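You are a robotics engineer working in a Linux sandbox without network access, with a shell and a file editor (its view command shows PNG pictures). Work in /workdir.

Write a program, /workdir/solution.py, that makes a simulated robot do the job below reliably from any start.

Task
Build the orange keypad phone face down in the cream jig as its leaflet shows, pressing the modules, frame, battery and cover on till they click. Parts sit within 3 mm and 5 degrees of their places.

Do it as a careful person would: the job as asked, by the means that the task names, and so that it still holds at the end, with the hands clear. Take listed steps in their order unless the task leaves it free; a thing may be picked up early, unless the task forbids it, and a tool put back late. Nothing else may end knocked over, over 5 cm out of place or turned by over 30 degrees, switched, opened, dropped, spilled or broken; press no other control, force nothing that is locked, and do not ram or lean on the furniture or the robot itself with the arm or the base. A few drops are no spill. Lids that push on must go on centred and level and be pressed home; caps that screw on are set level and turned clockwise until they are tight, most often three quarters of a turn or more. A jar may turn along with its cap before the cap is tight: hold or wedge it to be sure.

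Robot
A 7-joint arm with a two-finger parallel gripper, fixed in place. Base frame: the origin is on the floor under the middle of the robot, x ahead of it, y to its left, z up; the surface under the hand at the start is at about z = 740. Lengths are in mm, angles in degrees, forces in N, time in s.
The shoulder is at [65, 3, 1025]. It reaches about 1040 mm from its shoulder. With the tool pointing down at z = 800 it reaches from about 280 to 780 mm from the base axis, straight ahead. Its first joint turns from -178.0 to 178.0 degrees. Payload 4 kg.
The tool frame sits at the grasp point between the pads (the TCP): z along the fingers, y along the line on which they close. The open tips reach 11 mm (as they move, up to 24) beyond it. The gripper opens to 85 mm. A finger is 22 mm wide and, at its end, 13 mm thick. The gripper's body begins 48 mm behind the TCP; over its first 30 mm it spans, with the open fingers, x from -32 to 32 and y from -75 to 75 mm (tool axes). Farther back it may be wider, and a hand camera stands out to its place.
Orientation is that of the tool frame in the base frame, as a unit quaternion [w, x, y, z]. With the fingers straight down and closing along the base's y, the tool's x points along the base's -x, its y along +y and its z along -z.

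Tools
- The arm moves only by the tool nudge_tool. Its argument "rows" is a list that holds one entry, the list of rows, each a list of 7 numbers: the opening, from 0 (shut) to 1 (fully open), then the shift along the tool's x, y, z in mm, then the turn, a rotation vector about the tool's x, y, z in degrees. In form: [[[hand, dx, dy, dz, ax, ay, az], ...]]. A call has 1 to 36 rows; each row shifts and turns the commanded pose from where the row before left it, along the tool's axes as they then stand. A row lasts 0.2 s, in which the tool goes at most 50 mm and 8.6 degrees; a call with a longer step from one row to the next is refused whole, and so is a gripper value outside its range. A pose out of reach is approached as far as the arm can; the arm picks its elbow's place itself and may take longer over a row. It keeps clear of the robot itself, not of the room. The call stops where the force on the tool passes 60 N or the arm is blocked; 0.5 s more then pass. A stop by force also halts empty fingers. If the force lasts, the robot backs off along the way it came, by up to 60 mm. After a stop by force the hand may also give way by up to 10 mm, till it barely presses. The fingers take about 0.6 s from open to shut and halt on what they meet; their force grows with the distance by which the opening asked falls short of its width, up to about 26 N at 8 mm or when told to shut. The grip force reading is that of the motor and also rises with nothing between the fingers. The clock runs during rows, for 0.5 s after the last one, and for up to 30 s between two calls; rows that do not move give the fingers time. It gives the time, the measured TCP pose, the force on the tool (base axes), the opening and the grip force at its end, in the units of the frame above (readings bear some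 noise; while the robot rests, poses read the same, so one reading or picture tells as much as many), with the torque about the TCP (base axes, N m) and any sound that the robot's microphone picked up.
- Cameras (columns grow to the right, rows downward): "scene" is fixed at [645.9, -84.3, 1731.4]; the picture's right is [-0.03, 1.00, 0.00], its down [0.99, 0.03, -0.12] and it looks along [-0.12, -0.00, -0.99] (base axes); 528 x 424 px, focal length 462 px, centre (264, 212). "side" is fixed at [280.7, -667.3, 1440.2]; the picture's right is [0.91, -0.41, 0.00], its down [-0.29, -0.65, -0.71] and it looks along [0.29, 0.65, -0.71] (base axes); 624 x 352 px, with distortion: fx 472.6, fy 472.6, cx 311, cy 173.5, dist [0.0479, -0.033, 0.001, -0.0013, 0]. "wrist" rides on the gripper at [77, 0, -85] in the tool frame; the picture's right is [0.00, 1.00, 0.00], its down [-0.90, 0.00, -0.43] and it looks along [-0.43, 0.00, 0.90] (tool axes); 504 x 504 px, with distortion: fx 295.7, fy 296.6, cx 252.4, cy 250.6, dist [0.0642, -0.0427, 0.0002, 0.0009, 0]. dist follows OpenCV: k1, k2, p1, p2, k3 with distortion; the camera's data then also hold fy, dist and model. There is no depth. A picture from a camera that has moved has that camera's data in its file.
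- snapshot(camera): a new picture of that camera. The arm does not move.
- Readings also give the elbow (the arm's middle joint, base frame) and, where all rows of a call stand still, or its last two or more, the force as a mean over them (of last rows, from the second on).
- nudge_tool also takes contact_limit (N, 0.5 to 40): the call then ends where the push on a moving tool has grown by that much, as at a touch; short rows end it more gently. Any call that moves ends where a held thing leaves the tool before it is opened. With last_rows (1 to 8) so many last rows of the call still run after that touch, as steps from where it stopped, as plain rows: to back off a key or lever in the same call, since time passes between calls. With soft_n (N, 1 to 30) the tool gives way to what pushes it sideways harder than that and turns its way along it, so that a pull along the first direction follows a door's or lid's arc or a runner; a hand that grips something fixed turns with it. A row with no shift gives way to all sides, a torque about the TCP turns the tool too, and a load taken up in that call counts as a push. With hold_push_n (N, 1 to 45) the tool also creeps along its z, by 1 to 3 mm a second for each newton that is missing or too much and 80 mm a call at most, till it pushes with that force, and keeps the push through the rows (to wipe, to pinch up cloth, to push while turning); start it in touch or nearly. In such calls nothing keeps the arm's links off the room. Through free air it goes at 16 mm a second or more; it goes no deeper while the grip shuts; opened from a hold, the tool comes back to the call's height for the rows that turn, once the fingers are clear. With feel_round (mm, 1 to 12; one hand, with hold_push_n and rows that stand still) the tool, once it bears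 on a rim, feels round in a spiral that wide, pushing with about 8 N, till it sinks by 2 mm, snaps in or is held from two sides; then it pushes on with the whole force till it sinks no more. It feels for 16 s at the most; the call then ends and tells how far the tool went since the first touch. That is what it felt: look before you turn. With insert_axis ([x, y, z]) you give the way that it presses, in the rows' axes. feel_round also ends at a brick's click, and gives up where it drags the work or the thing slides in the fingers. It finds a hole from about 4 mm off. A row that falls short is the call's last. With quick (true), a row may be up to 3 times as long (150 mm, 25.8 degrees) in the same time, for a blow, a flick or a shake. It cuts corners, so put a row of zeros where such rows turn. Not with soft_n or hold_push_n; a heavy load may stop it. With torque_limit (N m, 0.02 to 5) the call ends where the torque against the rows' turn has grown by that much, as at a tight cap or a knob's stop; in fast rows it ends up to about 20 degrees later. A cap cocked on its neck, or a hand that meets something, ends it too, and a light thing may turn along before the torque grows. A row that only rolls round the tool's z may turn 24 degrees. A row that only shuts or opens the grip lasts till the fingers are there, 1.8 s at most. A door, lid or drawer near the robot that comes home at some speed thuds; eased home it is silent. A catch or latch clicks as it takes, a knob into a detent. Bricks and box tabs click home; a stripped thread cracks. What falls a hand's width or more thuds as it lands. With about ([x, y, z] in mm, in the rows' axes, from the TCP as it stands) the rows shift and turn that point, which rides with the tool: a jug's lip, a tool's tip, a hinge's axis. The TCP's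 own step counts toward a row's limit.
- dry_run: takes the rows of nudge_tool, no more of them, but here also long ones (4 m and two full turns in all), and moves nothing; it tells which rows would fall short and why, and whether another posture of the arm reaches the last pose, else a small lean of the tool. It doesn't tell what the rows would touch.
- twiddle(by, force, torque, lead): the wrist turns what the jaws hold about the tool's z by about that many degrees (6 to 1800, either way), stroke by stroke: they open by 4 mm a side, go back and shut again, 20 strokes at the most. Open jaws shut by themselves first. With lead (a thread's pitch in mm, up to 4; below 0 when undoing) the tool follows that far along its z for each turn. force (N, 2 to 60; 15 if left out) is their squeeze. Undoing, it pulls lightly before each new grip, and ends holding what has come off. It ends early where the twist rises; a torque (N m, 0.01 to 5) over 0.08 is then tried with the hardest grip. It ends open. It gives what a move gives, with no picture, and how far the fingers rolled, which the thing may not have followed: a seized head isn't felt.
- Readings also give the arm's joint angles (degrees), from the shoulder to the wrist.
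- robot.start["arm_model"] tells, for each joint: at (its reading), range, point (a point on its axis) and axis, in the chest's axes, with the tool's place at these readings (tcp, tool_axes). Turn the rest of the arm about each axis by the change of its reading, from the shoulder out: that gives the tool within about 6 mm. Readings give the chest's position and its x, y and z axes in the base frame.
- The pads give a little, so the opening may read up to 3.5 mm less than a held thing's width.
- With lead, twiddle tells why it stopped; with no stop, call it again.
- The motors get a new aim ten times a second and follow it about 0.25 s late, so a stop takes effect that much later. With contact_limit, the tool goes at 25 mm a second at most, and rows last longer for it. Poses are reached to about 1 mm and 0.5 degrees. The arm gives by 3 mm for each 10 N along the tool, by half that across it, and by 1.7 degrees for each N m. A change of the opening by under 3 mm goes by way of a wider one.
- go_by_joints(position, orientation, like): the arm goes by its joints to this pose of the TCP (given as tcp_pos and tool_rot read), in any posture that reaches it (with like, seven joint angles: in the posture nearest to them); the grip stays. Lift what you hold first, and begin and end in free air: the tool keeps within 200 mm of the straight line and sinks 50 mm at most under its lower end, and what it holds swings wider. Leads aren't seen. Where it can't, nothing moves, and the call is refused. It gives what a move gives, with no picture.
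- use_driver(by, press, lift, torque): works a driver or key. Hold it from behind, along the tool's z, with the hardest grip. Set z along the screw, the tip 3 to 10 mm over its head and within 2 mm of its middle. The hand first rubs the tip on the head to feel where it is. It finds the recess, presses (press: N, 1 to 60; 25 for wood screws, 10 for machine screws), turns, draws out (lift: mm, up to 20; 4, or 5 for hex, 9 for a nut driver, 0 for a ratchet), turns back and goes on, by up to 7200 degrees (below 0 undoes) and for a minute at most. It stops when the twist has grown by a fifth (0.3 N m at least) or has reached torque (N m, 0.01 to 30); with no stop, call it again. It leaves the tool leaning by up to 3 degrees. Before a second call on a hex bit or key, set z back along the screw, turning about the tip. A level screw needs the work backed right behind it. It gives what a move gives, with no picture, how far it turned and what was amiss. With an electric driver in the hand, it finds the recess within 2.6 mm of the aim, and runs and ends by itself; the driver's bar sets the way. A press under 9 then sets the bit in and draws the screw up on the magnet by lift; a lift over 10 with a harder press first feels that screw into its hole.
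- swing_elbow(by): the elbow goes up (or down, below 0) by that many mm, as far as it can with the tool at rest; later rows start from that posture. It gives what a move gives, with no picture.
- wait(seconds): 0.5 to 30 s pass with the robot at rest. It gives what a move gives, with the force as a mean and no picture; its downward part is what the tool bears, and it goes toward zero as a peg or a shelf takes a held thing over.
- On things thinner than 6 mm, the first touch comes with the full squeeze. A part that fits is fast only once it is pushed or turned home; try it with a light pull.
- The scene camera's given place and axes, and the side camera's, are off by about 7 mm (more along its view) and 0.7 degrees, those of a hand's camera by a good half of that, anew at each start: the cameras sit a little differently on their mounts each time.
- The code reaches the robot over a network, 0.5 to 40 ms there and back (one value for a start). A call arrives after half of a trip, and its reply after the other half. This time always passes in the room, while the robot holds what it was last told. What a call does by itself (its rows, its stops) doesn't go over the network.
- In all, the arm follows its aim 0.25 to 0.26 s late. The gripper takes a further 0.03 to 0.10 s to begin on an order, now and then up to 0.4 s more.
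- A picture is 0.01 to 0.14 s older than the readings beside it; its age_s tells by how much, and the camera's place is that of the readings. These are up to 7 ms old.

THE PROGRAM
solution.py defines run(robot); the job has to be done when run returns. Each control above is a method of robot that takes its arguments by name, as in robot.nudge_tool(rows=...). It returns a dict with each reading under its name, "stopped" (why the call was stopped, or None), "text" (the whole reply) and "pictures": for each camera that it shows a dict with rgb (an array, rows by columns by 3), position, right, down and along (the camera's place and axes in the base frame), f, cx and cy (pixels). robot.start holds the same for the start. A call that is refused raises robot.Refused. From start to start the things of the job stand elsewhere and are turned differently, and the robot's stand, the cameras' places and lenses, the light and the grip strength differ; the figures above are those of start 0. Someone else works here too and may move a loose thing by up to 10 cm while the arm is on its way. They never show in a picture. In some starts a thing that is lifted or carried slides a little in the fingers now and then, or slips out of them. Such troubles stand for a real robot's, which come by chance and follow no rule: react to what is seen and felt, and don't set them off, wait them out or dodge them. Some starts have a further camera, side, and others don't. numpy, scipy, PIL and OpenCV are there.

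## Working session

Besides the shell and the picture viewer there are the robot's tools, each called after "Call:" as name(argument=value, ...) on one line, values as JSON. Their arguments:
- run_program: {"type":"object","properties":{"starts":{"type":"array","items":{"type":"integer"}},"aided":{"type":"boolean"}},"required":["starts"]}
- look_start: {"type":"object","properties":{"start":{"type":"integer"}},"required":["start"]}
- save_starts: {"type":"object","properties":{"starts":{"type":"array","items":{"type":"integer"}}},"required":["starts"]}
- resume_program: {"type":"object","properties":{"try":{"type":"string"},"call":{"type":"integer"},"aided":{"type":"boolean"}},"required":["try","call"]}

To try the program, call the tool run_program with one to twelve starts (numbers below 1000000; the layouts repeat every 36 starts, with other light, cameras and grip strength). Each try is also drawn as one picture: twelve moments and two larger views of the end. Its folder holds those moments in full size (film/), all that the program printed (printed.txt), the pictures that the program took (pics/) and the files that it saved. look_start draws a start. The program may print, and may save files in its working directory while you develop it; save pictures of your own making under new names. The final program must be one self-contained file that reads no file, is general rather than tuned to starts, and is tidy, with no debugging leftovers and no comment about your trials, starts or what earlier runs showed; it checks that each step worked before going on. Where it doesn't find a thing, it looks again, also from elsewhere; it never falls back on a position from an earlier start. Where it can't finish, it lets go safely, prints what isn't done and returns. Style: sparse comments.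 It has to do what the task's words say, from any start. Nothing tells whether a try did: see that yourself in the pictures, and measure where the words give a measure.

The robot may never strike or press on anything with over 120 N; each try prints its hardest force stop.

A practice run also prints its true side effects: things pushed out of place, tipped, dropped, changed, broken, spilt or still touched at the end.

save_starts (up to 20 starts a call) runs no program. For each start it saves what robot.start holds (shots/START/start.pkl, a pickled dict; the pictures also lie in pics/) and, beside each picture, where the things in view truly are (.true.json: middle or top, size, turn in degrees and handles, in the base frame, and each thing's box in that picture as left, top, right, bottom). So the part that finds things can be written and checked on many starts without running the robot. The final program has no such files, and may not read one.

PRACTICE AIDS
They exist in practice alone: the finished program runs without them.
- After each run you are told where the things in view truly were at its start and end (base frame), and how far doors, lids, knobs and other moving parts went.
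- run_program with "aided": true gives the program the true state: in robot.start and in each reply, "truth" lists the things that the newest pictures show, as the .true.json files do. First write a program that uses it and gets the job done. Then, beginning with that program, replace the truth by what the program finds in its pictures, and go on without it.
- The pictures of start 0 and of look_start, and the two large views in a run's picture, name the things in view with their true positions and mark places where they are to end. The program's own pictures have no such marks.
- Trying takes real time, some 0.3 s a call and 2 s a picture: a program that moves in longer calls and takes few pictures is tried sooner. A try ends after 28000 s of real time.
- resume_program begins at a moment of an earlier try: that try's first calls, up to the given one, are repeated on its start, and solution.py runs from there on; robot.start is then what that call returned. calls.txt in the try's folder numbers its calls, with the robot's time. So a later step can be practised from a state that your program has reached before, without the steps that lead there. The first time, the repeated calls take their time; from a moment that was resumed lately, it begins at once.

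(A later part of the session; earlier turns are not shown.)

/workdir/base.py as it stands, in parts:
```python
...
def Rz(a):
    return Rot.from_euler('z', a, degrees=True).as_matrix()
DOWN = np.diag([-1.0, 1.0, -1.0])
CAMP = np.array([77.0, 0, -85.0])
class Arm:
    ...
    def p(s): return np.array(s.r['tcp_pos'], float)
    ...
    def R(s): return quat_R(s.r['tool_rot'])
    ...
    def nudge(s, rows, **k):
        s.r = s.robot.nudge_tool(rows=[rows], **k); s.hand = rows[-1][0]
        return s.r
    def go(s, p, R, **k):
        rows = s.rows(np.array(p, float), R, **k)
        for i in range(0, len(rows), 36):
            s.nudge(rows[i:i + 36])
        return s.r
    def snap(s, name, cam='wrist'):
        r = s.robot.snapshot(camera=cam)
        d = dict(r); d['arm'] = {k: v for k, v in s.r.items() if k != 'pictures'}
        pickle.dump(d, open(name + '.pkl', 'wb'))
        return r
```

```bash
cd /workdir; R=$(ls -d runs/*|tail -1); head -66 $R/printed.txt | cut -c1-80; python3 - <<E
import pickle,numpy as np
L=pickle.load(open('$R/log.pkl','rb'))
P=np.array([l[2] for l in L if l[0]=='rnd']);C=np.array([l[1] for l in L if l[0]=='rnd'])
print((P-C).mean(0),(P-C).std(0))
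best=[]
for s in np.arange(0.7,1.6,0.01):
  for a in np.arange(0,90,0.5):
    u=np.array([np.cos(np.radians(a)),np.sin(np.radians(a))]);v=np.array([-u[1],u[0]])
    best.append((abs(np.exp(2j*np.pi*P[:,:2]@u/s).mean())+abs(np.exp(2j*np.pi*P[:,:2]@v/s).mean()),s,a))
print(sorted(best)[-3:])
print(max((abs(np.exp(2j*np.pi*P[:,2]/s).mean()),s) for s in np.arange(0.7,1.6,0.01)))
E
```

```text
big 10.0 [ 1.   -0.78 -1.4 ] [0.001, 1.0, 0.001, -0.002] None
  tiny 12.5 [ 0.9  -1.08 -1.1 ] [0.001, 1.0, 0.001, 0.0] None
  tiny 15.0 [ 0.9  -1.08 -1.1 ] [0.001, 1.0, 0.001, 0.0] None
  tiny 17.5 [ 0.9  -1.08 -1.1 ] [0.001, 1.0, 0.001, 0.0] None
big 18.6 [-2.18  0.12 -0.38] [0.0, 1.0, 0.001, 0.0] None
  tiny 21.1 [-2.18  0.02 -0.38] [0.001, 1.0, 0.001, 0.0] None
  tiny 23.7 [-2.18  0.02 -0.38] [0.001, 1.0, 0.001, 0.0] None
  tiny 26.2 [-2.18  0.02 -0.38] [0.001, 1.0, 0.001, 0.0] None
big 27.3 [ 0.1  2.7 -1.6] [0.002, 1.0, 0.001, 0.002] None
  tiny 29.8 [ 0.5  2.4 -1.6] [0.001, 1.0, 0.001, 0.0] None
  tiny 32.3 [ 0.5  2.4 -1.6] [0.001, 1.0, 0.001, 0.0] None
  tiny 34.8 [ 0.4  2.4 -1.6] [0.001, 1.0, 0.001, 0.0] None
big 36.0 [ 1.2   1.32 -2.8 ] [0.001, 1.0, 0.001, -0.002] None
  z0.3 38.5 [0.   0.02 0.2 ] [0.001, 1.0, 0.001, 0.0] None
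  z0.3 41.0 [ 0.1  -0.08  1.  ] [0.001, 1.0, 0.001, 0.0] None
  z0.3 43.5 [ 0.2  -0.08 -0.3 ] [0.001, 1.0, 0.001, 0.0] None
big 44.6 [1.52 1.12 1.12] [-0.001, 1.0, 0.002, 0.0] None
  z0.3 47.1 [-0.28 -0.08  0.92] [0.001, 1.0, 0.001, 0.0] None
  z0.3 49.6 [ 0.52  0.42 -0.58] [0.001, 1.0, 0.001, 0.0] None
  z0.3 52.1 [ 0.52  0.42 -0.28] [0.001, 1.0, 0.001, 0.0] None
big 53.4 [ 1.6 -0.5  0. ] [0.002, 1.0, 0.001, 0.001] None
  z0.3 55.9 [ 0.9 -0.1  1. ] [0.001, 1.0, 0.001, 0.0] None
  z0.3 58.4 [ 0.5  0.9 -0.2] [0.001, 1.0, 0.001, 0.0] None
  z0.3 61.0 [0.2 0.2 1. ] [0.001, 1.0, 0.001, 0.0] None
big 62.1 [ 2.4  -0.08 -0.8 ] [0.001, 1.0, 0.001, -0.002] None
  z1 63.6 [ 0.5  -0.07 -0.1 ] [0.001, 1.0, 0.001, 0.0] None
  z1 65.1 [ 0.3   0.94 -0.3 ] [0.001, 1.0, 0.001, 0.0] None
  z1 66.6 [-0.9   0.25  0.6 ] [0.001, 1.0, 0.001, 0.0] None
big 67.9 [ 0.52  0.85 -0.78] [0.0, 1.0, 0.001, 0.0] None
  z1 69.4 [ 0.42 -0.44  0.22] [0.001, 1.0, 0.001, 0.0] None
  z1 70.9 [0.52 0.97 0.02] [0.001, 1.0, 0.001, 0.0] None
  z1 72.4 [-0.48 -0.52  0.52] [0.001, 1.0, 0.001, 0.0] None
big 73.5 [-0.6   1.16  0.6 ] [0.003, 1.0, 0.0, 0.002] None
  z1 75.0 [ 0.5  -0.33  0.6 ] [0.001, 1.0, 0.001, 0.0] None
  z1 76.5 [-0.1   0.78  0.7 ] [0.001, 1.0, 0.001, 0.0] None
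  z1 78.0 [-0.    0.79  0.9 ] [0.001, 1.0, 0.001, 0.0] None
big 79.2 [1.2  2.01 0.7 ] [0.001, 1.0, 0.001, -0.002] None
  zero 81.7 [0.7  1.91 0.7 ] [0.001, 1.0, 0.001, 0.0] None
  zero 84.2 [0.7  2.01 0.7 ] [0.001, 1.0, 0.001, 0.0] None
  zero 86.7 [0.7  2.01 0.7 ] [0.001, 1.0, 0.001, 0.0] None
big 87.8 [ 2.12  0.61 -2.48] [-0.001, 1.0, 0.001, 0.0] None
  zero 90.3 [ 2.12  0.81 -2.38] [0.001, 1.0, 0.001, 0.0] None
  zero 92.8 [ 2.12  0.81 -2.38] [0.001, 1.0, 0.001, 0.0] None
  zero 95.4 [ 2.12  0.81 -2.38] [0.001, 1.0, 0.001, 0.0] None
big 96.5 [ 3.3  -0.61 -1.7 ] [0.003, 1.0, 0.001, 0.002] None
  zero 99.0 [ 3.7  -0.81 -1.9 ] [0.001, 1.0, 0.001, 0.0] None
  zero 101.5 [ 3.7  -0.81 -1.9 ] [0.001, 1.0, 0.001, 0.0] None
  zero 104.0 [ 3.7  -0.81 -1.9 ] [0.001, 1.0, 0.001, 0.0] None
big 105.1 [ 2.2  -0.09 -2.9 ] [0.001, 1.0, 0.001, -0.002] None
  cl 106.7 [ 1.5  -0.58 -0.4 ] [0.001, 1.0, 0.001, 0.0] None
  cl 108.2 [ 0.7  -0.37 -0.4 ] [0.001, 1.0, 0.001, 0.0] None
  cl 109.7 [0.8  0.24 1.9 ] [0.001, 1.0, 0.001, 0.0] None
big 110.8 [ 2.42  1.64 -0.28] [-0.001, 1.0, 0.001, 0.0] None
  cl 112.3 [ 0.52 -0.05 -0.28] [0.001, 1.0, 0.001, 0.0] None
  cl 113.8 [ 1.22 -0.04  1.02] [0.001, 1.0, 0.001, 0.0] None
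  cl 115.3 [-0.28 -0.13 -0.98] [0.001, 1.0, 0.001, -0.001] None
big 117.2 [ 0.8  -3.55 -0.2 ] [0.001, 1.0, 0.001, 0.0] None
  cl 119.5 [ 0.3  -0.24  0.2 ] [0.001, 1.0, 0.001, 0.0] None
  cl 121.0 [-0.1   0.77 -0.2 ] [0.001, 1.0, 0.001, 0.0] None
  cl 122.5 [ 1.1   0.88 -0.3 ] [0.001, 1.0, 0.001, 0.0] None
ease 125.8 [ 0.8 -0.2 -0.6] [0.001, 1.0, 0.001, 0.0] None
  tiny 126.5 [ 0.89 -0.2  -0.4 ] [0.001, 1.0, 0.001, 0.0] None
ease 129.8 [-1.09  0.7  -0.38] [0.001, 1.0, 0.001, 0.0] None
  tiny 130.6 [-1.1   0.7  -0.38] [0.001, 1.0, 0.001, 0.0] None
ease 133.9 [-0.22  0.28  0.1 ] [0.001, 1.0, 0.001, 0.0] None
  tiny 134.6 [-0.23  0.18  0.1 ] [0.001, 1.0, 0.001, 0.0] None
[0.40840786 0.21356001 0.29061655] [0.64532064 0.53189626 0.53824772]
[(np.float64(0.9198108456559546), np.float64(1.0900000000000003), np.float64(19.0)), (np.float64(0.9226036087710241), np.float64(1.0900000000000003), np.float64(19.5)), (np.float64(0.9230711715634886), np.float64(1.1000000000000003), np.float64(19.5))]
(np.float64(0.2719744202995797), np.float64(1.2900000000000005))
```

```bash
cd /workdir; cat base.py > solution.py; cat >> solution.py <<'E'

W = Rz(180) @ DOWN
def run(robot):
    a = Arm(robot)
    a.r = robot.go_by_joints(position=[560, 70, 850], orientation=[0, 1, 0, 0], like=[5, 35, 0, 80, 0, 65, -5])
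    cmd = a.p.copy(); R = a.R.copy(); log = []
    def do(n, rows, **k):
        nonlocal cmd
        a.nudge([[1, *r, 0, 0, 0] for r in rows], **k)
        for r in rows: cmd = cmd + R @ np.array(r, float)
        print(n, a.r['clock'], (a.p - cmd).round(2), a.p, a.r['tool_rot'], a.r['stopped'])
        log.append((n, cmd.copy(), a.p.copy()))
    for st in (0.02, 0.04, 0.08, 0.15):
        for i in range(12): do('creep%.2f' % st, [[st, 0, 0]] * max(1, round(0.24 / st)))
    for i in range(12): do('creepz', [[0, 0, 0.02]] * 12)
    for i in range(150): do('jig', [[0, 0, 0.3], [0, 0, -0.3]])
    for i in range(10): do('soft', [[0.3, 0, 0]], soft_n=5)
    pickle.dump(log, open('log.pkl', 'wb'))
E
```

```text
(no output)
```

Call:
run_program(starts=[1], aided=true)

```text
start 1: the program ran to its end; ended at 268 s after 221 calls; force stops 0; side effects: none; picture: runs/008_start1/film.png
truly, at the start (base frame, mm): front housing middle [535.0, 276.0, 757.0], turned -84.0 degrees; rubber keypad middle [484.0, -48.0, 755.0], turned -90.0 degrees; display module middle [480.0, -128.0, 754.0], turned -97.0 degrees; earpiece middle [620.0, -40.0, 754.0], turned -88.0 degrees; main board middle [544.0, 187.0, 754.0], turned -86.0 degrees; round loudspeaker middle [559.0, -52.0, 755.0], turned -93.0 degrees; camera block middle [647.0, -96.0, 756.0], turned -87.0 degrees; torch lamp middle [645.0, -148.0, 756.0], turned -93.0 degrees; buzzer motor middle [670.0, -42.0, 755.0], turned -98.0 degrees; middle frame middle [694.0, 292.0, 759.0], turned -84.0 degrees; block battery middle [565.0, -132.0, 757.0], turned -89.0 degrees; battery cover middle [703.0, 203.0, 754.0], turned -84.0 degrees; module board middle [577.0, -93.0, 746.0], turned -93.0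 degrees; shell board middle [619.0, 240.0, 746.0], turned -84.0 degrees
truly, at the end (base frame, mm): front housing middle [535.0, 276.0, 757.0], turned -84.0 degrees; rubber keypad middle [484.0, -48.0, 755.0], turned -90.0 degrees; display module middle [480.0, -128.0, 754.0], turned -97.0 degrees; earpiece middle [620.0, -40.0, 754.0], turned -88.0 degrees; main board middle [544.0, 187.0, 754.0], turned -86.0 degrees; round loudspeaker middle [559.0, -52.0, 755.0], turned -93.0 degrees; camera block middle [647.0, -96.0, 756.0], turned -87.0 degrees; torch lamp middle [645.0, -148.0, 756.0], turned -93.0 degrees; buzzer motor middle [670.0, -42.0, 755.0], turned -98.0 degrees; middle frame middle [694.0, 292.0, 759.0], turned -84.0 degrees; block battery middle [565.0, -132.0, 757.0], turned -89.0 degrees; battery cover middle [703.0, 203.0, 754.0], turned -84.0 degrees; module board middle [577.0, -93.0, 746.0], turned -93.0 degrees; shell board middle [619.0, 240.0, 746.0], turned -84.0 degrees; keypad phone leaflet middle [928.0, 73.0, 873.0], turned -91.0 degrees; power bank sleeve middle [685.0, 445.0, 781.0], turned -87.0 degrees
.41  2.88] [566.   69.3 850.3] [-0.001, 1.0, 0.001, 0.0] None
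jig 243.3 [-7.74  0.09  1.68] [564.7  69.8 849.1] [-0.001, 1.0, 0.0, 0.0] None
jig 244.3 [-6.84 -0.21  2.38] [565.6  69.5 849.8] [-0.001, 1.0, 0.001, 0.0] None
jig 245.2 [-5.84  0.09  2.28] [566.6  69.8 849.7] [-0.001, 1.0, 0.001, 0.0] None
jig 246.1 [-6.24 -0.01  2.18] [566.2  69.7 849.6] [-0.001, 1.0, 0.001, 0.0] None
jig 247.0 [-6.54 -1.31  2.48] [565.9  68.4 849.9] [-0.001, 1.0, 0.001, 0.0] None
jig 247.9 [-6.54 -1.21  2.28] [565.9  68.5 849.7] [-0.001, 1.0, 0.001, 0.0] None
jig 248.8 [-5.54 -0.71  2.08] [566.9  69.  849.5] [-0.001, 1.0, 0.001, 0.0] None
jig 249.8 [-6.14  0.09  2.28] [566.3  69.8 849.7] [-0.001, 1.0, 0.001, 0.0] None
jig 250.7 [-6.14  0.89  2.38] [566.3  70.6 849.8] [-0.001, 1.0, 0.001, 0.0] None
jig 251.6 [-6.14  0.99  2.48] [566.3  70.7 849.9] [-0.001, 1.0, 0.001, 0.0] None
jig 252.5 [-6.04 -0.11  2.18] [566.4  69.6 849.6] [-0.001, 1.0, 0.001, 0.0] None
jig 253.4 [-6.94 -0.51  2.18] [565.5  69.2 849.6] [-0.001, 1.0, 0.001, 0.0] None
jig 254.3 [-7.04 -0.41  2.18] [565.4  69.3 849.6] [-0.001, 1.0, 0.001, 0.0] None
jig 255.2 [-6.14 -0.11  3.08] [566.3  69.6 850.5] [-0.001, 1.0, 0.001, 0.0] None
jig 256.1 [-6.14  1.09  2.98] [566.3  70.8 850.4] [-0.001, 1.0, 0.001, 0.0] None
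jig 257.1 [-6.34  1.09  1.88] [566.1  70.8 849.3] [-0.001, 1.0, 0.001, 0.0] None
jig 258.0 [-6.14  0.89  3.08] [566.3  70.6 850.5] [-0.001, 1.0, 0.001, 0.0] None
jig 258.9 [-6.24  0.89  2.88] [566.2  70.6 850.3] [-0.001, 1.0, 0.001, 0.0] None
jig 259.8 [-6.74 -0.41  2.98] [565.7  69.3 850.4] [-0.001, 1.0, 0.001, 0.0] None
jig 260.7 [-6.34 -0.11  2.78] [566.1  69.6 850.2] [-0.001, 1.0, 0.001, 0.0] None
soft 261.4 [-6.64 -0.01  2.78] [566.1  69.7 850.2] [-0.001, 1.0, 0.001, 0.0] None
soft 262.1 [-6.24  0.39  2.78] [566.8  70.1 850.2] [-0.001, 1.0, 0.001, 0.0] None
soft 262.9 [-6.54  0.39  2.78] [566.8  70.1 850.2] [-0.001, 1.0, 0.001, 0.0] None
soft 263.6 [-6.84  0.39  2.78] [566.8  70.1 850.2] [-0.001, 1.0, 0.001, 0.0] None
soft 264.3 [-6.04  0.99  2.98] [567.9  70.7 850.4] [-0.001, 1.0, 0.001, 0.0] None
soft 265.0 [-6.44  0.89  2.78] [567.8  70.6 850.2] [-0.001, 1.0, 0.001, 0.0] None
soft 265.7 [-6.64  0.89  2.88] [567.9  70.6 850.3] [-0.001, 1.0, 0.001, 0.0] None
soft 266.4 [-6.94  0.89  2.88] [567.9  70.6 850.3] [-0.001, 1.0, 0.001, 0.0] None
soft 267.1 [-6.34  0.89  2.88] [568.8  70.6 850.3] [-0.001, 1.0, 0.001, 0.0] None
soft 267.9 [-6.74  0.79  2.88] [568.7  70.5 850.3] [-0.001, 1.0, 0.001, 0.0] None
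```

```bash
cd /workdir; R=$(ls -d runs/*|tail -1); head -60 $R/printed.txt | cut -c1-62; python3 - <<E
import pickle,numpy as np,cv2
L=pickle.load(open('$R/log.pkl','rb'))
P=np.array([l[2] for l in L if l[0]=='jig']);C=np.array([l[1] for l in L if l[0]=='jig'])
e=P-C
print(e.mean(0),e.std(0),[np.corrcoef(e[:-1,i],e[1:,i])[0,1] for i in range(3)])
im=np.full((500,1000,3),255,np.uint8)
for p in e+np.random.normal(0,.02,e.shape):
    cv2.circle(im,(int(250+p[0]*100),int(250-p[1]*100)),2,(0,0,0),-1);cv2.circle(im,(int(750+p[0]*100),int(250-p[2]*100)),2,(0,0,0),-1)
cv2.imwrite('v/o.png',im)
E
```

```text
creep0.02 11.2 [-0.14  0.    0.1 ] [560.3  69.7 850.4] [-0.001
creep0.02 14.1 [-0.38  0.    0.1 ] [560.3  69.7 850.4] [-0.001
creep0.02 17.0 [-0.62  0.    0.1 ] [560.3  69.7 850.4] [-0.001
creep0.02 19.9 [-0.86  0.    0.1 ] [560.3  69.7 850.4] [-0.001
creep0.02 22.8 [-1.1  0.   0.1] [560.3  69.7 850.4] [-0.001, 1
creep0.02 25.7 [-1.34  0.    0.1 ] [560.3  69.7 850.4] [-0.001
creep0.02 28.6 [-1.58  0.    0.1 ] [560.3  69.7 850.4] [-0.001
creep0.02 31.6 [-1.82  0.    0.1 ] [560.3  69.7 850.4] [-0.001
creep0.02 34.5 [-2.06  0.    0.1 ] [560.3  69.7 850.4] [-0.001
creep0.02 37.4 [-2.3  0.   0.1] [560.3  69.7 850.4] [-0.001, 1
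creep0.02 40.3 [-2.54  0.    0.1 ] [560.3  69.7 850.4] [-0.001
creep0.02 43.2 [-2.78  0.    0.1 ] [560.3  69.7 850.4] [-0.001
creep0.04 44.9 [-3.02  0.    0.1 ] [560.3  69.7 850.4] [-0.001
creep0.04 46.6 [-3.26  0.    0.1 ] [560.3  69.7 850.4] [-0.001
creep0.04 48.4 [-3.5  0.   0.1] [560.3  69.7 850.4] [-0.001, 1
creep0.04 50.1 [-3.74  0.    0.1 ] [560.3  69.7 850.4] [-0.001
creep0.04 51.8 [-3.98  0.    0.1 ] [560.3  69.7 850.4] [-0.001
creep0.04 53.5 [-4.22  0.    0.1 ] [560.3  69.7 850.4] [-0.001
creep0.04 55.2 [-4.46  0.    0.1 ] [560.3  69.7 850.4] [-0.001
creep0.04 56.9 [-4.7  0.   0.1] [560.3  69.7 850.4] [-0.001, 1
creep0.04 58.6 [-4.94  0.    0.1 ] [560.3  69.7 850.4] [-0.001
creep0.04 60.4 [-5.18  0.    0.1 ] [560.3  69.7 850.4] [-0.001
creep0.04 62.1 [-5.42  0.    0.1 ] [560.3  69.7 850.4] [-0.001
creep0.04 63.8 [-5.66  0.    0.1 ] [560.3  69.7 850.4] [-0.001
creep0.08 64.9 [-5.   0.4 -0.8] [561.2  70.1 849.5] [-0.001, 1
creep0.08 66.0 [-6.64  0.3   0.3 ] [559.8  70.  850.6] [-0.001
creep0.08 67.1 [-5.68  0.5   0.3 ] [561.   70.2 850.6] [-0.001
creep0.08 68.2 [-6.02  0.5   0.3 ] [560.9  70.2 850.6] [-0.001
creep0.08 69.4 [-5.06  0.9  -0.7 ] [562.1  70.6 849.6] [-0.001
creep0.08 70.5 [-5.1 -0.4  0.4] [562.3  69.3 850.7] [-0.001, 1
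creep0.08 71.6 [-5.44 -0.3   0.2 ] [562.2  69.4 850.5] [-0.001
creep0.08 72.7 [-5.68 -0.2   0.1 ] [562.2  69.5 850.4] [-0.001
creep0.08 73.8 [-5.92 -0.2   0.1 ] [562.2  69.5 850.4] [-0.001
creep0.08 74.9 [-4.66 -0.6  -0.5 ] [563.7  69.1 849.8] [-0.001
creep0.08 76.0 [-5.3  0.4 -0.7] [563.3  70.1 849.6] [-0.001, 1
creep0.08 77.2 [-5.34  0.3   0.5 ] [563.5  70.  850.8] [-0.001
creep0.15 78.1 [-5.54  0.3   0.5 ] [563.6  70.  850.8] [-0.001
creep0.15 79.0 [-6.14  0.5  -0.6 ] [563.3  70.2 849.7] [-0.001
creep0.15 79.9 [-5.34  0.8  -0.5 ] [564.4  70.5 849.8] [-0.001
creep0.15 80.8 [-4.34  1.2   0.3 ] [565.7  70.9 850.6] [-0.001
creep0.15 81.7 [-4.44  1.3  -0.6 ] [565.9  71.  849.7] [-0.001
creep0.15 82.6 [-5.44  0.   -0.5 ] [565.2  69.7 849.8] [-0.001
creep0.15 83.6 [-5.74  0.1  -0.5 ] [565.2  69.8 849.8] [-0.001
creep0.15 84.5 [-5.24  0.5  -0.9 ] [566.   70.2 849.4] [-0.001
creep0.15 85.4 [-5.54  0.4  -0.8 ] [566.   70.1 849.5] [-0.001
creep0.15 86.3 [-5.84  0.4  -0.8 ] [566.   70.1 849.5] [-0.001
creep0.15 87.2 [-6.14  0.4  -0.8 ] [566.   70.1 849.5] [-0.001
creep0.15 88.1 [-6.34  0.2  -1.6 ] [566.1  69.9 848.7] [-0.001
creepz 91.0 [-5.74  0.6  -1.06] [566.7  70.3 849. ] [-0.001, 1
creepz 94.0 [-5.74  0.6  -0.82] [566.7  70.3 849. ] [-0.001, 1
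creepz 96.9 [-5.74  0.6  -0.48] [566.7  70.3 849.1] [-0.001, 1
creepz 99.8 [-5.84  0.6  -0.34] [566.6  70.3 849. ] [-0.001, 1
creepz 102.7 [-5.74  0.6  -0.1 ] [566.7  70.3 849. ] [-0.001, 
creepz 105.6 [-5.74  0.6   0.24] [566.7  70.3 849.1] [-0.001, 
creepz 108.5 [-5.84  0.6   0.38] [566.6  70.3 849. ] [-0.001, 
creepz 111.4 [-5.74  0.6   0.62] [566.7  70.3 849. ] [-0.001, 
creepz 114.4 [-5.74  0.6   0.96] [566.7  70.3 849.1] [-0.001, 
creepz 117.3 [-5.84  0.6   1.1 ] [566.6  70.3 849. ] [-0.001, 
creepz 120.2 [-5.74  0.59  1.34] [566.7  70.3 849. ] [-0.001, 
creepz 123.1 [-5.74  0.59  1.68] [566.7  70.3 849.1] [-0.001, 
[-6.534       0.19490667  2.58132757] [0.4939946  0.54018474 0.52433916] [np.float64(0.369513592278532), np.float64(0.4106118805728021), np.float64(0.38391364006263606)]
```

View /workdir/v/o.png

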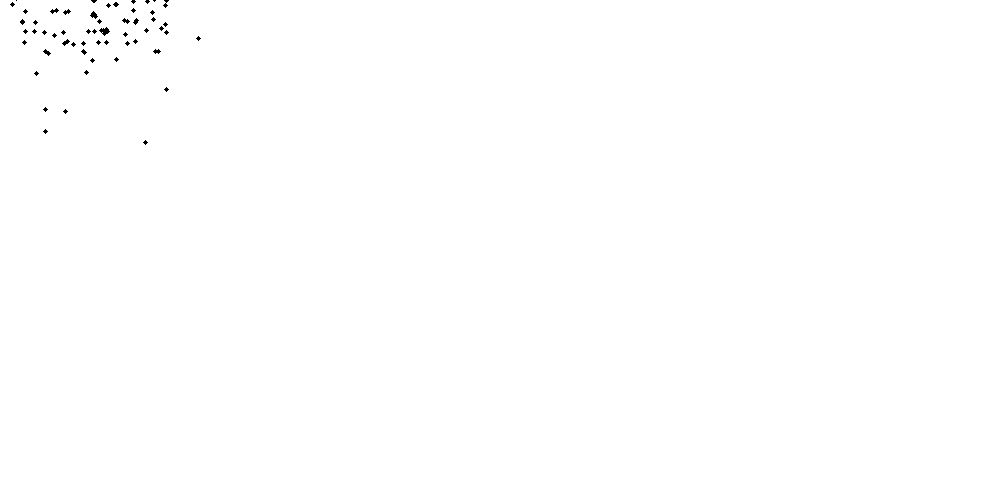

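```bash
cd /workdir; R=$(ls -d runs/*|tail -1); python3 - <<E
import pickle,numpy as np,cv2
L=pickle.load(open('$R/log.pkl','rb'))
P=np.array([l[2] for l in L if l[0]=='jig'])
e=P-P.mean(0)
im=np.full((500,1000,3),255,np.uint8)
for p in e+np.random.normal(0,.02,e.shape):
    cv2.circle(im,(int(250+p[0]*100),int(250-p[1]*100)),2,(0,0,0),-1);cv2.circle(im,(int(750+p[0]*100),int(250-p[2]*100)),2,(0,0,0),-1)
cv2.imwrite('v/o.png',im)
E
```

```text
(no output)
```

View /workdir/v/o.png

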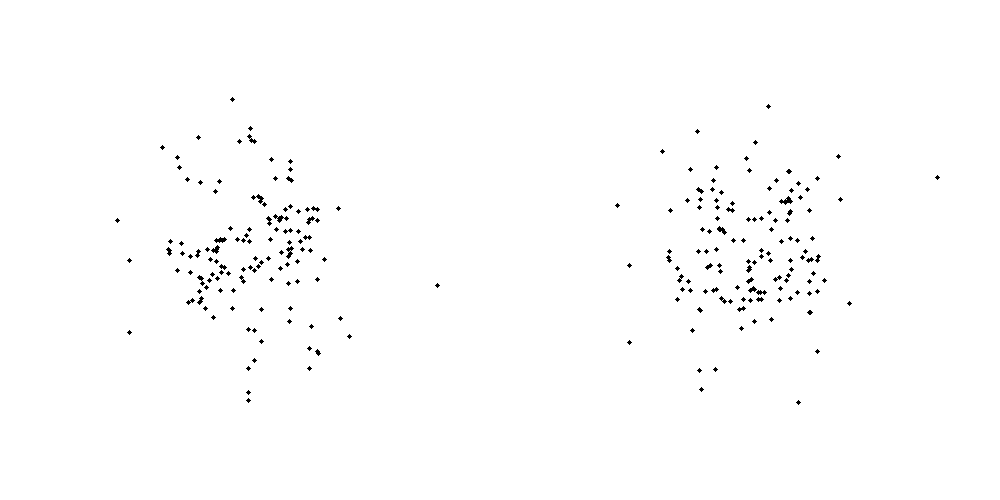

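```bash
cd /workdir; cat base.py > solution.py; cat >> solution.py <<'E'

W = Rz(180) @ DOWN
def run(robot):
    a = Arm(robot)
    a.r = robot.go_by_joints(position=[730, 70, 850], orientation=[0, 1, 0, 0], like=[5, 35, 0, 80, 0, 65, -5])
    def do(n, rows, h=1, **k):
        a.nudge([[h, *r, 0, 0, 0] for r in rows], **k)
        print(n, a.r['clock'], a.p, a.r['tool_rot'], a.r['wrist_force'], a.r['width'], a.r['stopped'])
    for i in range(3):
        do('jig', [[0, 0, 0.3], [0, 0, -0.3]])
        for j in range(5): do('  soft', [[0, 0, 1]], soft_n=20)
        do('  soft5', [[0, 0, 1]] * 5, soft_n=20)
        do('  softcl', [[0, 0, 1]] * 5, soft_n=20, contact_limit=3)
    for h in (1, 0.75, 0.6, 0.45, 0.3, 0.15, 0):
        do('open', [[0, 0, 0]], h)
        a.go([730, 70, 772], W)
        do('jig', [[0, 0, 0.3], [0, 0, -0.3]], h)
        do('  push', [[0, 0, 0]] * 12, h, hold_push_n=3)
        if h == 1: print(a.r['text'])
        do('  still', [[0, 0, 0]] * 4, h)
        do('  push', [[0, 0, 0]] * 12, h, hold_push_n=10)
        do('  still', [[0, 0, 0]] * 4, h)
        do('  up', [[0, 0, -4]] * 2, h)
        do('  cl', [[0, 0, 0.5]] * 20, h, contact_limit=2)
        if h == 1: print(a.r['text'])
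        do('  still', [[0, 0, 0]] * 4, h)
        do('  up', [[0, 0, -10]] * 2, h)
E
```

```text
(no output)
```

Call:
run_program(starts=[1], aided=true)

```text
start 1: the program ran to its end; ended at 143 s after 102 calls; force stops 0; side effects: none; picture: runs/009_start1/film.png
truly, at the start (base frame, mm): front housing middle [535.0, 276.0, 757.0], turned -84.0 degrees; rubber keypad middle [484.0, -48.0, 755.0], turned -90.0 degrees; display module middle [480.0, -128.0, 754.0], turned -97.0 degrees; earpiece middle [620.0, -40.0, 754.0], turned -88.0 degrees; main board middle [544.0, 187.0, 754.0], turned -86.0 degrees; round loudspeaker middle [559.0, -52.0, 755.0], turned -93.0 degrees; camera block middle [647.0, -96.0, 756.0], turned -87.0 degrees; torch lamp middle [645.0, -148.0, 756.0], turned -93.0 degrees; buzzer motor middle [670.0, -42.0, 755.0], turned -98.0 degrees; middle frame middle [694.0, 292.0, 759.0], turned -84.0 degrees; block battery middle [565.0, -132.0, 757.0], turned -89.0 degrees; battery cover middle [703.0, 203.0, 754.0], turned -84.0 degrees; module board middle [577.0, -93.0, 746.0], turned -93.0 degrees; shell board middle [619.0, 240.0, 746.0], turned -84.0 degrees
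truly, at the end (base frame, mm): front housing middle [535.0, 276.0, 757.0], turned -84.0 degrees; rubber keypad middle [484.0, -48.0, 755.0], turned -90.0 degrees; display module middle [480.0, -128.0, 754.0], turned -97.0 degrees; earpiece middle [620.0, -40.0, 754.0], turned -88.0 degrees; main board middle [544.0, 187.0, 754.0], turned -86.0 degrees; round loudspeaker middle [559.0, -52.0, 755.0], turned -93.0 degrees; camera block middle [647.0, -96.0, 756.0], turned -87.0 degrees; torch lamp middle [645.0, -148.0, 756.0], turned -93.0 degrees; buzzer motor middle [670.0, -42.0, 755.0], turned -98.0 degrees; middle frame middle [694.0, 292.0, 759.0], turned -84.0 degrees; block battery middle [565.0, -132.0, 757.0], turned -89.0 degrees; battery cover middle [703.0, 203.0, 754.0], turned -84.0 degrees; keypad phone leaflet middle [928.0, 73.0, 873.0], turned -91.0 degrees; shell board middle [619.0, 240.0, 746.0], turned -84.0 degrees; module board middle [577.0, -93.0, 746.0], turned -93.0 degrees; power bank sleeve middle [685.0, 445.0, 781.0], turned -87.0 degrees
 None
  up 107.6 [730.4  69.2 764.1] [0.001, 1.0, -0.001, -0.001] [0.4, -0.6, -0.1] 24.9 None
  cl 109.0 [729.1  68.7 763.7] [0.0, 1.0, 0.0, -0.001] [0.1, -1.1, 0.4] 24.9 stopped in row 5: the force on the tool changed by as much as was asked; the commanded pose now lies on the row's line, as far along as the tool got
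  still 110.3 [729.4  68.5 763.7] [0.0, 1.0, 0.0, 0.0] [0.2, 0.1, -0.7] 24.9 None
  up 111.2 [730.6  68.2 782.9] [0.001, 1.0, -0.001, 0.0] [-1.1, 0.4, -0.7] 24.9 None
open 112.2 [730.6  68.2 782.6] [0.001, 1.0, -0.001, 0.0] [0.7, 0.8, -0.8] 12.5 None
jig 113.8 [729.6  71.1 772.9] [0.0, 1.0, -0.001, 0.0] [0.4, -0.2, -0.6] 12.5 None
  push 116.7 [729.7  71.  764.2] [0.0, 1.0, -0.001, 0.0] [-1.5, 0.2, 3.4] 12.5 None
  still 118.0 [729.7  71.  764.2] [0.0, 1.0, -0.001, 0.0] [-0.8, -0.1, 3.5] 12.5 None
  push 120.9 [729.7  71.1 764.2] [0.0, 1.0, -0.001, 0.0] [-4.1, -0.5, 10.4] 12.5 None
  still 122.2 [729.7  71.1 764.2] [0.0, 1.0, -0.001, 0.0] [-4.6, -0.4, 10.4] 12.5 None
  up 123.2 [730.3  69.8 766.2] [0.0, 1.0, -0.001, 0.0] [0.3, -0.1, 0.2] 12.5 None
  cl 125.1 [730.4  71.3 764.4] [0.0, 1.0, -0.001, 0.0] [-0.5, 0.4, 0.3] 12.5 stopped in row 7: the force on the tool changed by as much as was asked; the commanded pose now lies on the row's line, as far along as the tool got
  still 126.4 [730.5  71.3 764.4] [0.001, 1.0, -0.001, 0.0] [0.4, 0.3, -0.1] 12.5 None
  up 127.3 [730.8  70.1 783.7] [0.001, 1.0, -0.001, 0.0] [-0.2, -1.0, 0.1] 12.5 None
open 128.2 [730.8  70.1 783.4] [0.001, 1.0, 0.003, 0.0] [0.7, -0.1, 0.3] 0.0 None
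jig 130.0 [729.9  70.9 771.9] [-0.004, 1.0, -0.001, -0.002] [0.7, 0.2, 0.3] 0.0 None
  push 132.9 [729.8  70.6 763.9] [-0.004, 1.0, -0.001, -0.001] [-1.7, -0.2, 3.3] 0.0 None
  still 134.2 [729.8  70.6 763.9] [-0.004, 1.0, -0.001, -0.001] [-1.5, 0.3, 3.1] 0.0 None
  push 137.2 [729.8  70.6 763.8] [-0.003, 1.0, -0.001, -0.001] [-4.7, 0.4, 10.6] 0.0 None
  still 138.5 [729.8  70.6 763.8] [-0.003, 1.0, -0.001, -0.001] [-5.5, -0.9, 9.9] 0.0 None
  up 139.4 [729.3  70.4 764.8] [-0.004, 1.0, -0.001, -0.002] [-0.6, -1.1, 0.2] 0.0 None
  cl 140.8 [730.   70.3 763.9] [-0.004, 1.0, -0.001, -0.002] [0.9, 0.8, 0.8] 0.0 stopped in row 5: the force on the tool changed by as much as was asked; the commanded pose now lies on the row's line, as far along as the tool got
  still 142.1 [730.9  70.5 764.1] [-0.004, 1.0, -0.001, -0.002] [1.0, -0.7, -0.2] 0.0 None
  up 143.0 [730.8  69.  783.5] [-0.004, 1.0, -0.001, -0.001] [0.0, 0.7, -0.2] 0.0 None
```

```bash
cd /workdir; R=$(ls -d runs/*|tail -1); grep -v -e ^chest -e ^elbow -e ^joint $R/printed.txt | cut -c1-200 | head -90
```

```text
jig 9.1 [730.2  69.5 849.6] [0.0, 1.0, 0.0, -0.001] [-0.6, 0.7, 0.0] 85.4 None
  soft 9.8 [730.2  69.4 848.8] [0.0, 1.0, 0.0, -0.001] [-0.1, 0.3, -0.5] 85.4 None
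  soft 10.6 [729.8  69.6 847.4] [0.0, 1.0, 0.0, -0.001] [0.6, 1.4, 0.3] 85.4 None
  soft 11.3 [729.9  69.5 846.3] [0.0, 1.0, 0.0, -0.001] [-0.5, 0.1, 0.1] 85.4 None
  soft 12.0 [730.1  69.7 845.4] [0.0, 1.0, 0.0, -0.001] [0.5, -1.1, 0.1] 85.4 None
  soft 12.7 [730.1  69.5 844.3] [0.0, 1.0, 0.0, -0.001] [0.8, -0.5, -0.5] 85.4 None
  soft5 14.2 [730.   69.5 839.5] [0.0, 1.0, 0.0, -0.001] [-0.4, 0.1, 0.2] 85.4 None
  softcl 15.7 [730.   69.5 834.8] [0.0, 1.0, 0.0, -0.001] [0.0, -0.4, 0.3] 85.4 None
jig 16.6 [730.1  69.5 835.1] [0.0, 1.0, 0.0, -0.001] [1.0, -0.5, 0.9] 85.4 None
  soft 17.4 [730.   69.5 833.9] [0.0, 1.0, 0.0, -0.001] [0.7, 0.3, -0.8] 85.4 None
  soft 18.1 [730.   69.9 832.8] [0.0, 1.0, 0.0, -0.001] [-0.2, -0.3, -0.6] 85.4 None
  soft 18.8 [730.   69.4 831.8] [0.0, 1.0, 0.0, -0.001] [0.9, -0.2, -0.2] 85.4 None
  soft 19.5 [729.6  69.6 830.5] [0.0, 1.0, 0.0, -0.001] [-0.3, 0.1, -0.1] 85.4 None
  soft 20.2 [730.   69.6 829.4] [0.0, 1.0, 0.0, -0.001] [-1.2, 0.8, -0.1] 85.4 None
  soft5 21.7 [729.6  69.5 824.7] [0.0, 1.0, 0.0, -0.002] [0.1, -1.5, 0.0] 85.4 None
  softcl 23.2 [729.7  69.5 819.7] [0.0, 1.0, 0.0, -0.001] [1.6, 0.6, -0.1] 85.4 None
jig 24.2 [730.3  69.9 818.7] [0.0, 1.0, 0.0, -0.001] [-0.4, 0.0, 0.4] 85.4 None
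  soft 24.9 [730.3  69.8 817.6] [0.0, 1.0, 0.0, -0.001] [-0.3, 0.2, 0.2] 85.4 None
  soft 25.6 [730.1  69.8 816.5] [0.0, 1.0, 0.0, -0.001] [0.5, 0.3, 0.5] 85.4 None
  soft 26.3 [730.3  69.6 815.3] [0.0, 1.0, 0.0, -0.001] [-0.9, 0.2, -0.4] 85.4 None
  soft 27.0 [730.2  69.6 815.1] [0.0, 1.0, 0.0, -0.001] [0.9, -0.3, -0.6] 85.4 None
  soft 27.7 [730.   69.9 814.4] [0.0, 1.0, 0.0, -0.001] [0.1, 0.3, -1.7] 85.4 None
  soft5 29.2 [730.   69.7 808.1] [0.0, 1.0, 0.0, -0.002] [0.5, 1.1, 0.7] 85.4 None
  softcl 30.8 [730.2  70.  803.7] [0.0, 1.0, 0.0, -0.001] [-0.9, -0.1, 0.2] 85.4 None
open 31.5 [730.4  70.  804. ] [0.0, 1.0, 0.0, -0.001] [-0.2, 0.5, 0.1] 85.4 None
jig 34.6 [729.6  71.1 772.6] [0.0, 1.0, 0.0, 0.001] [0.1, -0.3, -0.2] 85.4 None
  push 37.5 [729.6  70.9 753.2] [0.0, 1.0, 0.0, 0.001] [0.8, -0.8, -0.3] 85.4 None
clock: 37.5
tcp_pos: [729.6, 70.9, 753.2]
tool_rot: [0.0, 1.0, 0.0, 0.001]
wrist_force: [0.8, -0.8, -0.3]
mean force: [0.16, -0.04, 0.04]
torque: [-0.02, 0.02, 0.0]
width: 85.4
grasp_force: 0.0
  still 38.9 [729.6  70.8 753.5] [0.0, 1.0, 0.0, 0.001] [0.5, -0.2, -0.9] 85.4 None
  push 41.8 [729.9  70.8 750.7] [0.0, 1.0, 0.0, 0.001] [-5.1, -0.8, 10.2] 85.6 None
  still 43.1 [729.9  70.8 750.7] [0.0, 1.0, 0.0, 0.001] [-5.3, -1.2, 10.7] 85.6 None
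  up 44.0 [729.4  71.3 750.8] [0.0, 1.0, 0.0, 0.001] [0.6, -1.4, 1.4] 85.3 None
  cl 45.1 [729.4  71.7 750.7] [0.0, 1.0, -0.001, 0.001] [0.4, 0.4, -0.2] 85.3 stopped in row 3: the force on the tool changed by as much as was asked; the commanded pose now lies on the row's line, as
clock: 45.1
tcp_pos: [729.4, 71.7, 750.7]
tool_rot: [0.0, 1.0, -0.001, 0.001]
wrist_force: [0.4, 0.4, -0.2]
torque: [0.01, -0.03, -0.01]
width: 85.3
grasp_force: 0.3
stopped in row 3: the force on the tool changed by as much as was asked; the commanded pose now lies on the row's line, as far along as the tool got
  still 46.5 [729.5  70.6 750.7] [0.0, 1.0, 0.0, 0.001] [0.4, 0.5, 0.2] 85.3 None
  up 47.4 [729.6  70.7 771.9] [0.0, 1.0, 0.0, 0.002] [-0.1, 0.3, -0.3] 85.3 None
open 48.3 [729.6  70.6 770.8] [0.0, 1.0, 0.0, 0.002] [-0.1, -0.5, -0.8] 64.7 None
jig 49.9 [729.6  70.8 771.8] [0.0, 1.0, 0.0, 0.002] [0.1, -0.2, 0.7] 64.7 None
  push 52.8 [729.4  71.1 757.8] [0.0, 1.0, 0.0, 0.001] [-0.7, -0.2, 4.4] 64.7 None
  still 54.1 [729.4  71.1 757.8] [0.0, 1.0, 0.0, 0.001] [-3.1, -0.5, 5.0] 64.7 None
  push 57.0 [729.4  71.3 757.7] [0.0, 1.0, 0.0, 0.001] [-4.1, -0.8, 9.3] 64.5 None
  still 58.4 [729.5  71.3 757.7] [0.0, 1.0, 0.0, 0.001] [-3.3, -0.5, 9.2] 64.5 None
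  up 59.3 [728.9  71.  758.5] [0.0, 1.0, 0.0, 0.0] [-1.0, 0.2, -0.4] 64.4 None
  cl 61.1 [729.   71.  757.7] [0.0, 1.0, 0.0, 0.0] [-0.1, 0.2, 1.1] 64.4 stopped in row 6: the force on the tool changed by as much as was asked; the commanded pose now lies on the row's line, as far 
  still 62.4 [729.1  71.  757.7] [0.0, 1.0, 0.0, 0.0] [-0.5, 0.7, 1.3] 64.4 None
  up 63.3 [728.7  70.5 777.3] [0.0, 1.0, 0.0, 0.0] [0.4, -0.9, 0.1] 64.4 None
open 64.2 [728.7  70.5 777.3] [0.0, 1.0, 0.0, 0.0] [-0.4, -0.7, -0.2] 51.2 None
jig 65.8 [730.9  69.9 773. ] [0.0, 1.0, 0.0, 0.001] [-0.1, 0.0, -0.1] 51.2 None
  push 68.8 [731.1  70.4 760.8] [0.0, 1.0, 0.0, 0.0] [-0.7, -0.3, 3.0] 51.2 None
  still 70.1 [731.1  70.4 760.8] [0.0, 1.0, 0.0, 0.0] [-0.3, 0.4, 3.3] 51.2 None
  push 73.0 [731.1  70.5 760.7] [0.0, 1.0, 0.0, 0.001] [-4.1, -0.5, 9.5] 51.8 None
  still 74.3 [731.1  70.5 760.7] [0.0, 1.0, 0.0, 0.001] [-4.1, 0.1, 10.2] 51.8 None
  up 75.2 [732.2  69.7 761. ] [0.0, 1.0, 0.0, 0.0] [-0.3, 0.9, -0.7] 50.9 None
  cl 77.0 [730.8  70.9 760.7] [0.0, 1.0, 0.0, 0.0] [0.1, -0.4, 1.9] 50.9 stopped in row 6: the force on the tool changed by as much as was asked; the commanded pose now lies on the row's line, as far 
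  still 78.3 [731.   70.9 760.7] [0.0, 1.0, 0.0, 0.0] [0.4, -0.1, -0.1] 50.9 None
  up 79.2 [730.2  70.1 781.3] [0.0, 1.0, 0.0, 0.001] [0.1, 0.4, 0.2] 50.9 None
open 80.1 [730.3  70.1 781.4] [0.0, 1.0, 0.0, 0.001] [-0.2, -1.2, 1.0] 38.2 None
jig 81.9 [730.6  69.8 771.9] [0.0, 1.0, 0.0, -0.001] [-0.9, 0.3, 0.6] 38.2 None
  push 84.8 [731.1  70.  762.7] [0.0, 1.0, 0.0, 0.0] [-1.6, -0.4, 2.6] 38.2 None
  still 86.1 [731.1  70.  762.7] [0.0, 1.0, 0.0, 0.0] [-0.6, -0.4, 3.7] 38.2 None
  push 89.0 [731.1  70.1 762.7] [0.0, 1.0, 0.0, 0.0] [-4.2, -0.5, 10.4] 38.2 None
  still 90.3 [731.1  70.1 762.7] [0.0, 1.0, 0.0, 0.0] [-4.3, -2.1, 9.8] 38.2 None
  up 91.4 [730.6  71.3 763.4] [0.0, 1.0, 0.0, -0.001] [-0.3, -0.8, -0.3] 38.2 None
  cl 93.3 [730.7  70.8 762.7] [0.0, 1.0, 0.0, -0.001] [-0.6, 0.4, 0.4] 38.2 stopped in row 7: the force on the tool changed by as much as was asked; the commanded pose now lies on the row's line, as f
  still 94.6 [730.8  70.8 762.7] [0.0, 1.0, 0.0, -0.001] [0.5, -0.4, -0.1] 38.2 None
  up 95.5 [732.1  71.7 782.4] [0.001, 1.0, -0.001, 0.0] [-1.0, 0.4, 0.4] 38.2 None
open 96.6 [731.5  71.6 782.2] [0.0, 1.0, -0.001, 0.0] [0.2, -0.1, 0.2] 24.9 None
jig 98.2 [729.7  68.4 771.5] [0.0, 1.0, -0.001, 0.0] [0.6, -0.3, -0.2] 24.9 None
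  push 101.2 [730.   68.8 763.8] [0.0, 1.0, 0.0, 0.0] [-0.1, -0.1, 3.4] 24.9 None
  still 102.5 [730.   68.8 763.8] [0.0, 1.0, 0.0, 0.0] [-0.7, -0.6, 2.4] 24.9 None
  push 105.4 [730.   68.9 763.8] [0.0, 1.0, 0.0, 0.0] [-5.4, -0.9, 10.5] 24.9 None
  still 106.7 [730.   68.9 763.8] [0.0, 1.0, 0.0, 0.0] [-5.1, -0.7, 10.5] 24.9 None
  up 107.6 [730.4  69.2 764.1] [0.001, 1.0, -0.001, -0.001] [0.4, -0.6, -0.1] 24.9 None
  cl 109.0 [729.1  68.7 763.7] [0.0, 1.0, 0.0, -0.001] [0.1, -1.1, 0.4] 24.9 stopped in row 5: the force on the tool changed by as much as was asked; the commanded pose now lies on the row's line, as 
  still 110.3 [729.4  68.5 763.7] [0.0, 1.0, 0.0, 0.0] [0.2, 0.1, -0.7] 24.9 None
  up 111.2 [730.6  68.2 782.9] [0.001, 1.0, -0.001, 0.0] [-1.1, 0.4, -0.7] 24.9 None
```

```bash
cd /workdir; cat base.py > solution.py; cat >> solution.py <<'E'

def run(robot):
    a = Arm(robot)
    T = {t['name']: np.array(t['centre']) for t in robot.start['truth']}
    a.r = robot.go_by_joints(position=[520, 70, 950], orientation=[0, 1, 0, 0], like=[5, 35, 0, 80, 0, 65, -5])
    jig = np.array([565., 70, 746])
    def view(name, tgt, yaw, h, off, tilt=0):
        R = Rz(180 + yaw) @ DOWN @ Rot.from_euler('y', tilt, degrees=True).as_matrix()
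        cam = tgt + np.array([0, 0, h]) + Rz(yaw) @ np.array([off, 0, 0])
        p = cam - R @ CAMP
        p[2] = max(p[2], 790)
        a.go(p, R)
        r = a.nudge([[1, 0, 0, 0, 0, 0, 0]])
        print(name, p.round(1), r['tcp_pos'], r['tool_rot'], r['stopped'], r['joint angles'])
        a.snap(name)
    X = np.array([35., 0, 0])
    tg = {'jigA': jig - X * 1.6, 'jigB': jig + X * 1.6, 'boardA': T['main board'] - X, 'boardB': T['main board'] + X, 'housA': T['front housing'] - X, 'housB': T['front housing'] + X, 
          'frameA': T['middle frame'] - X, 'frameB': T['middle frame'] + X, 'coverA': T['battery cover'] - X, 'coverB': T['battery cover'] + X, 
          'key': T['rubber keypad'], 'disp': T['display module'], 'bat': T['block battery'], 'spk': T['round loudspeaker'],'ear': np.array([645., -45, 755]), 'lamp': np.array([646., -122, 755])}
    for n, t in tg.items(): view(n + '_0', t, 0, 120, 15)
    for n, t in reversed(tg.items()): view(n + '_1', t, 90, 120, 45)
    view('mid_1', jig, 90, 300, 50)
    view('mid_0', jig, 0, 300, 50)
    view('mid_3', jig, 0, 250, 100, -20)
    view('mid_4', jig, 0, 250, -50, 20)
    view('mid_2', jig, -90, 300, 50)
    for n, t in tg.items(): view(n + '_2', t, -90, 120, 45)
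    view('mid_5', jig, -150, 200, 50)
    a.go([560, 70, 900], Rz(180) @ DOWN)
    for h in (0.7, 0.45, 0.15, 0):
        a.nudge([[h, 0, 0, 0, 0, 0, 0]] * 2); a.snap('fing_%d' % (h * 100))
E
```

```text
(no output)
```

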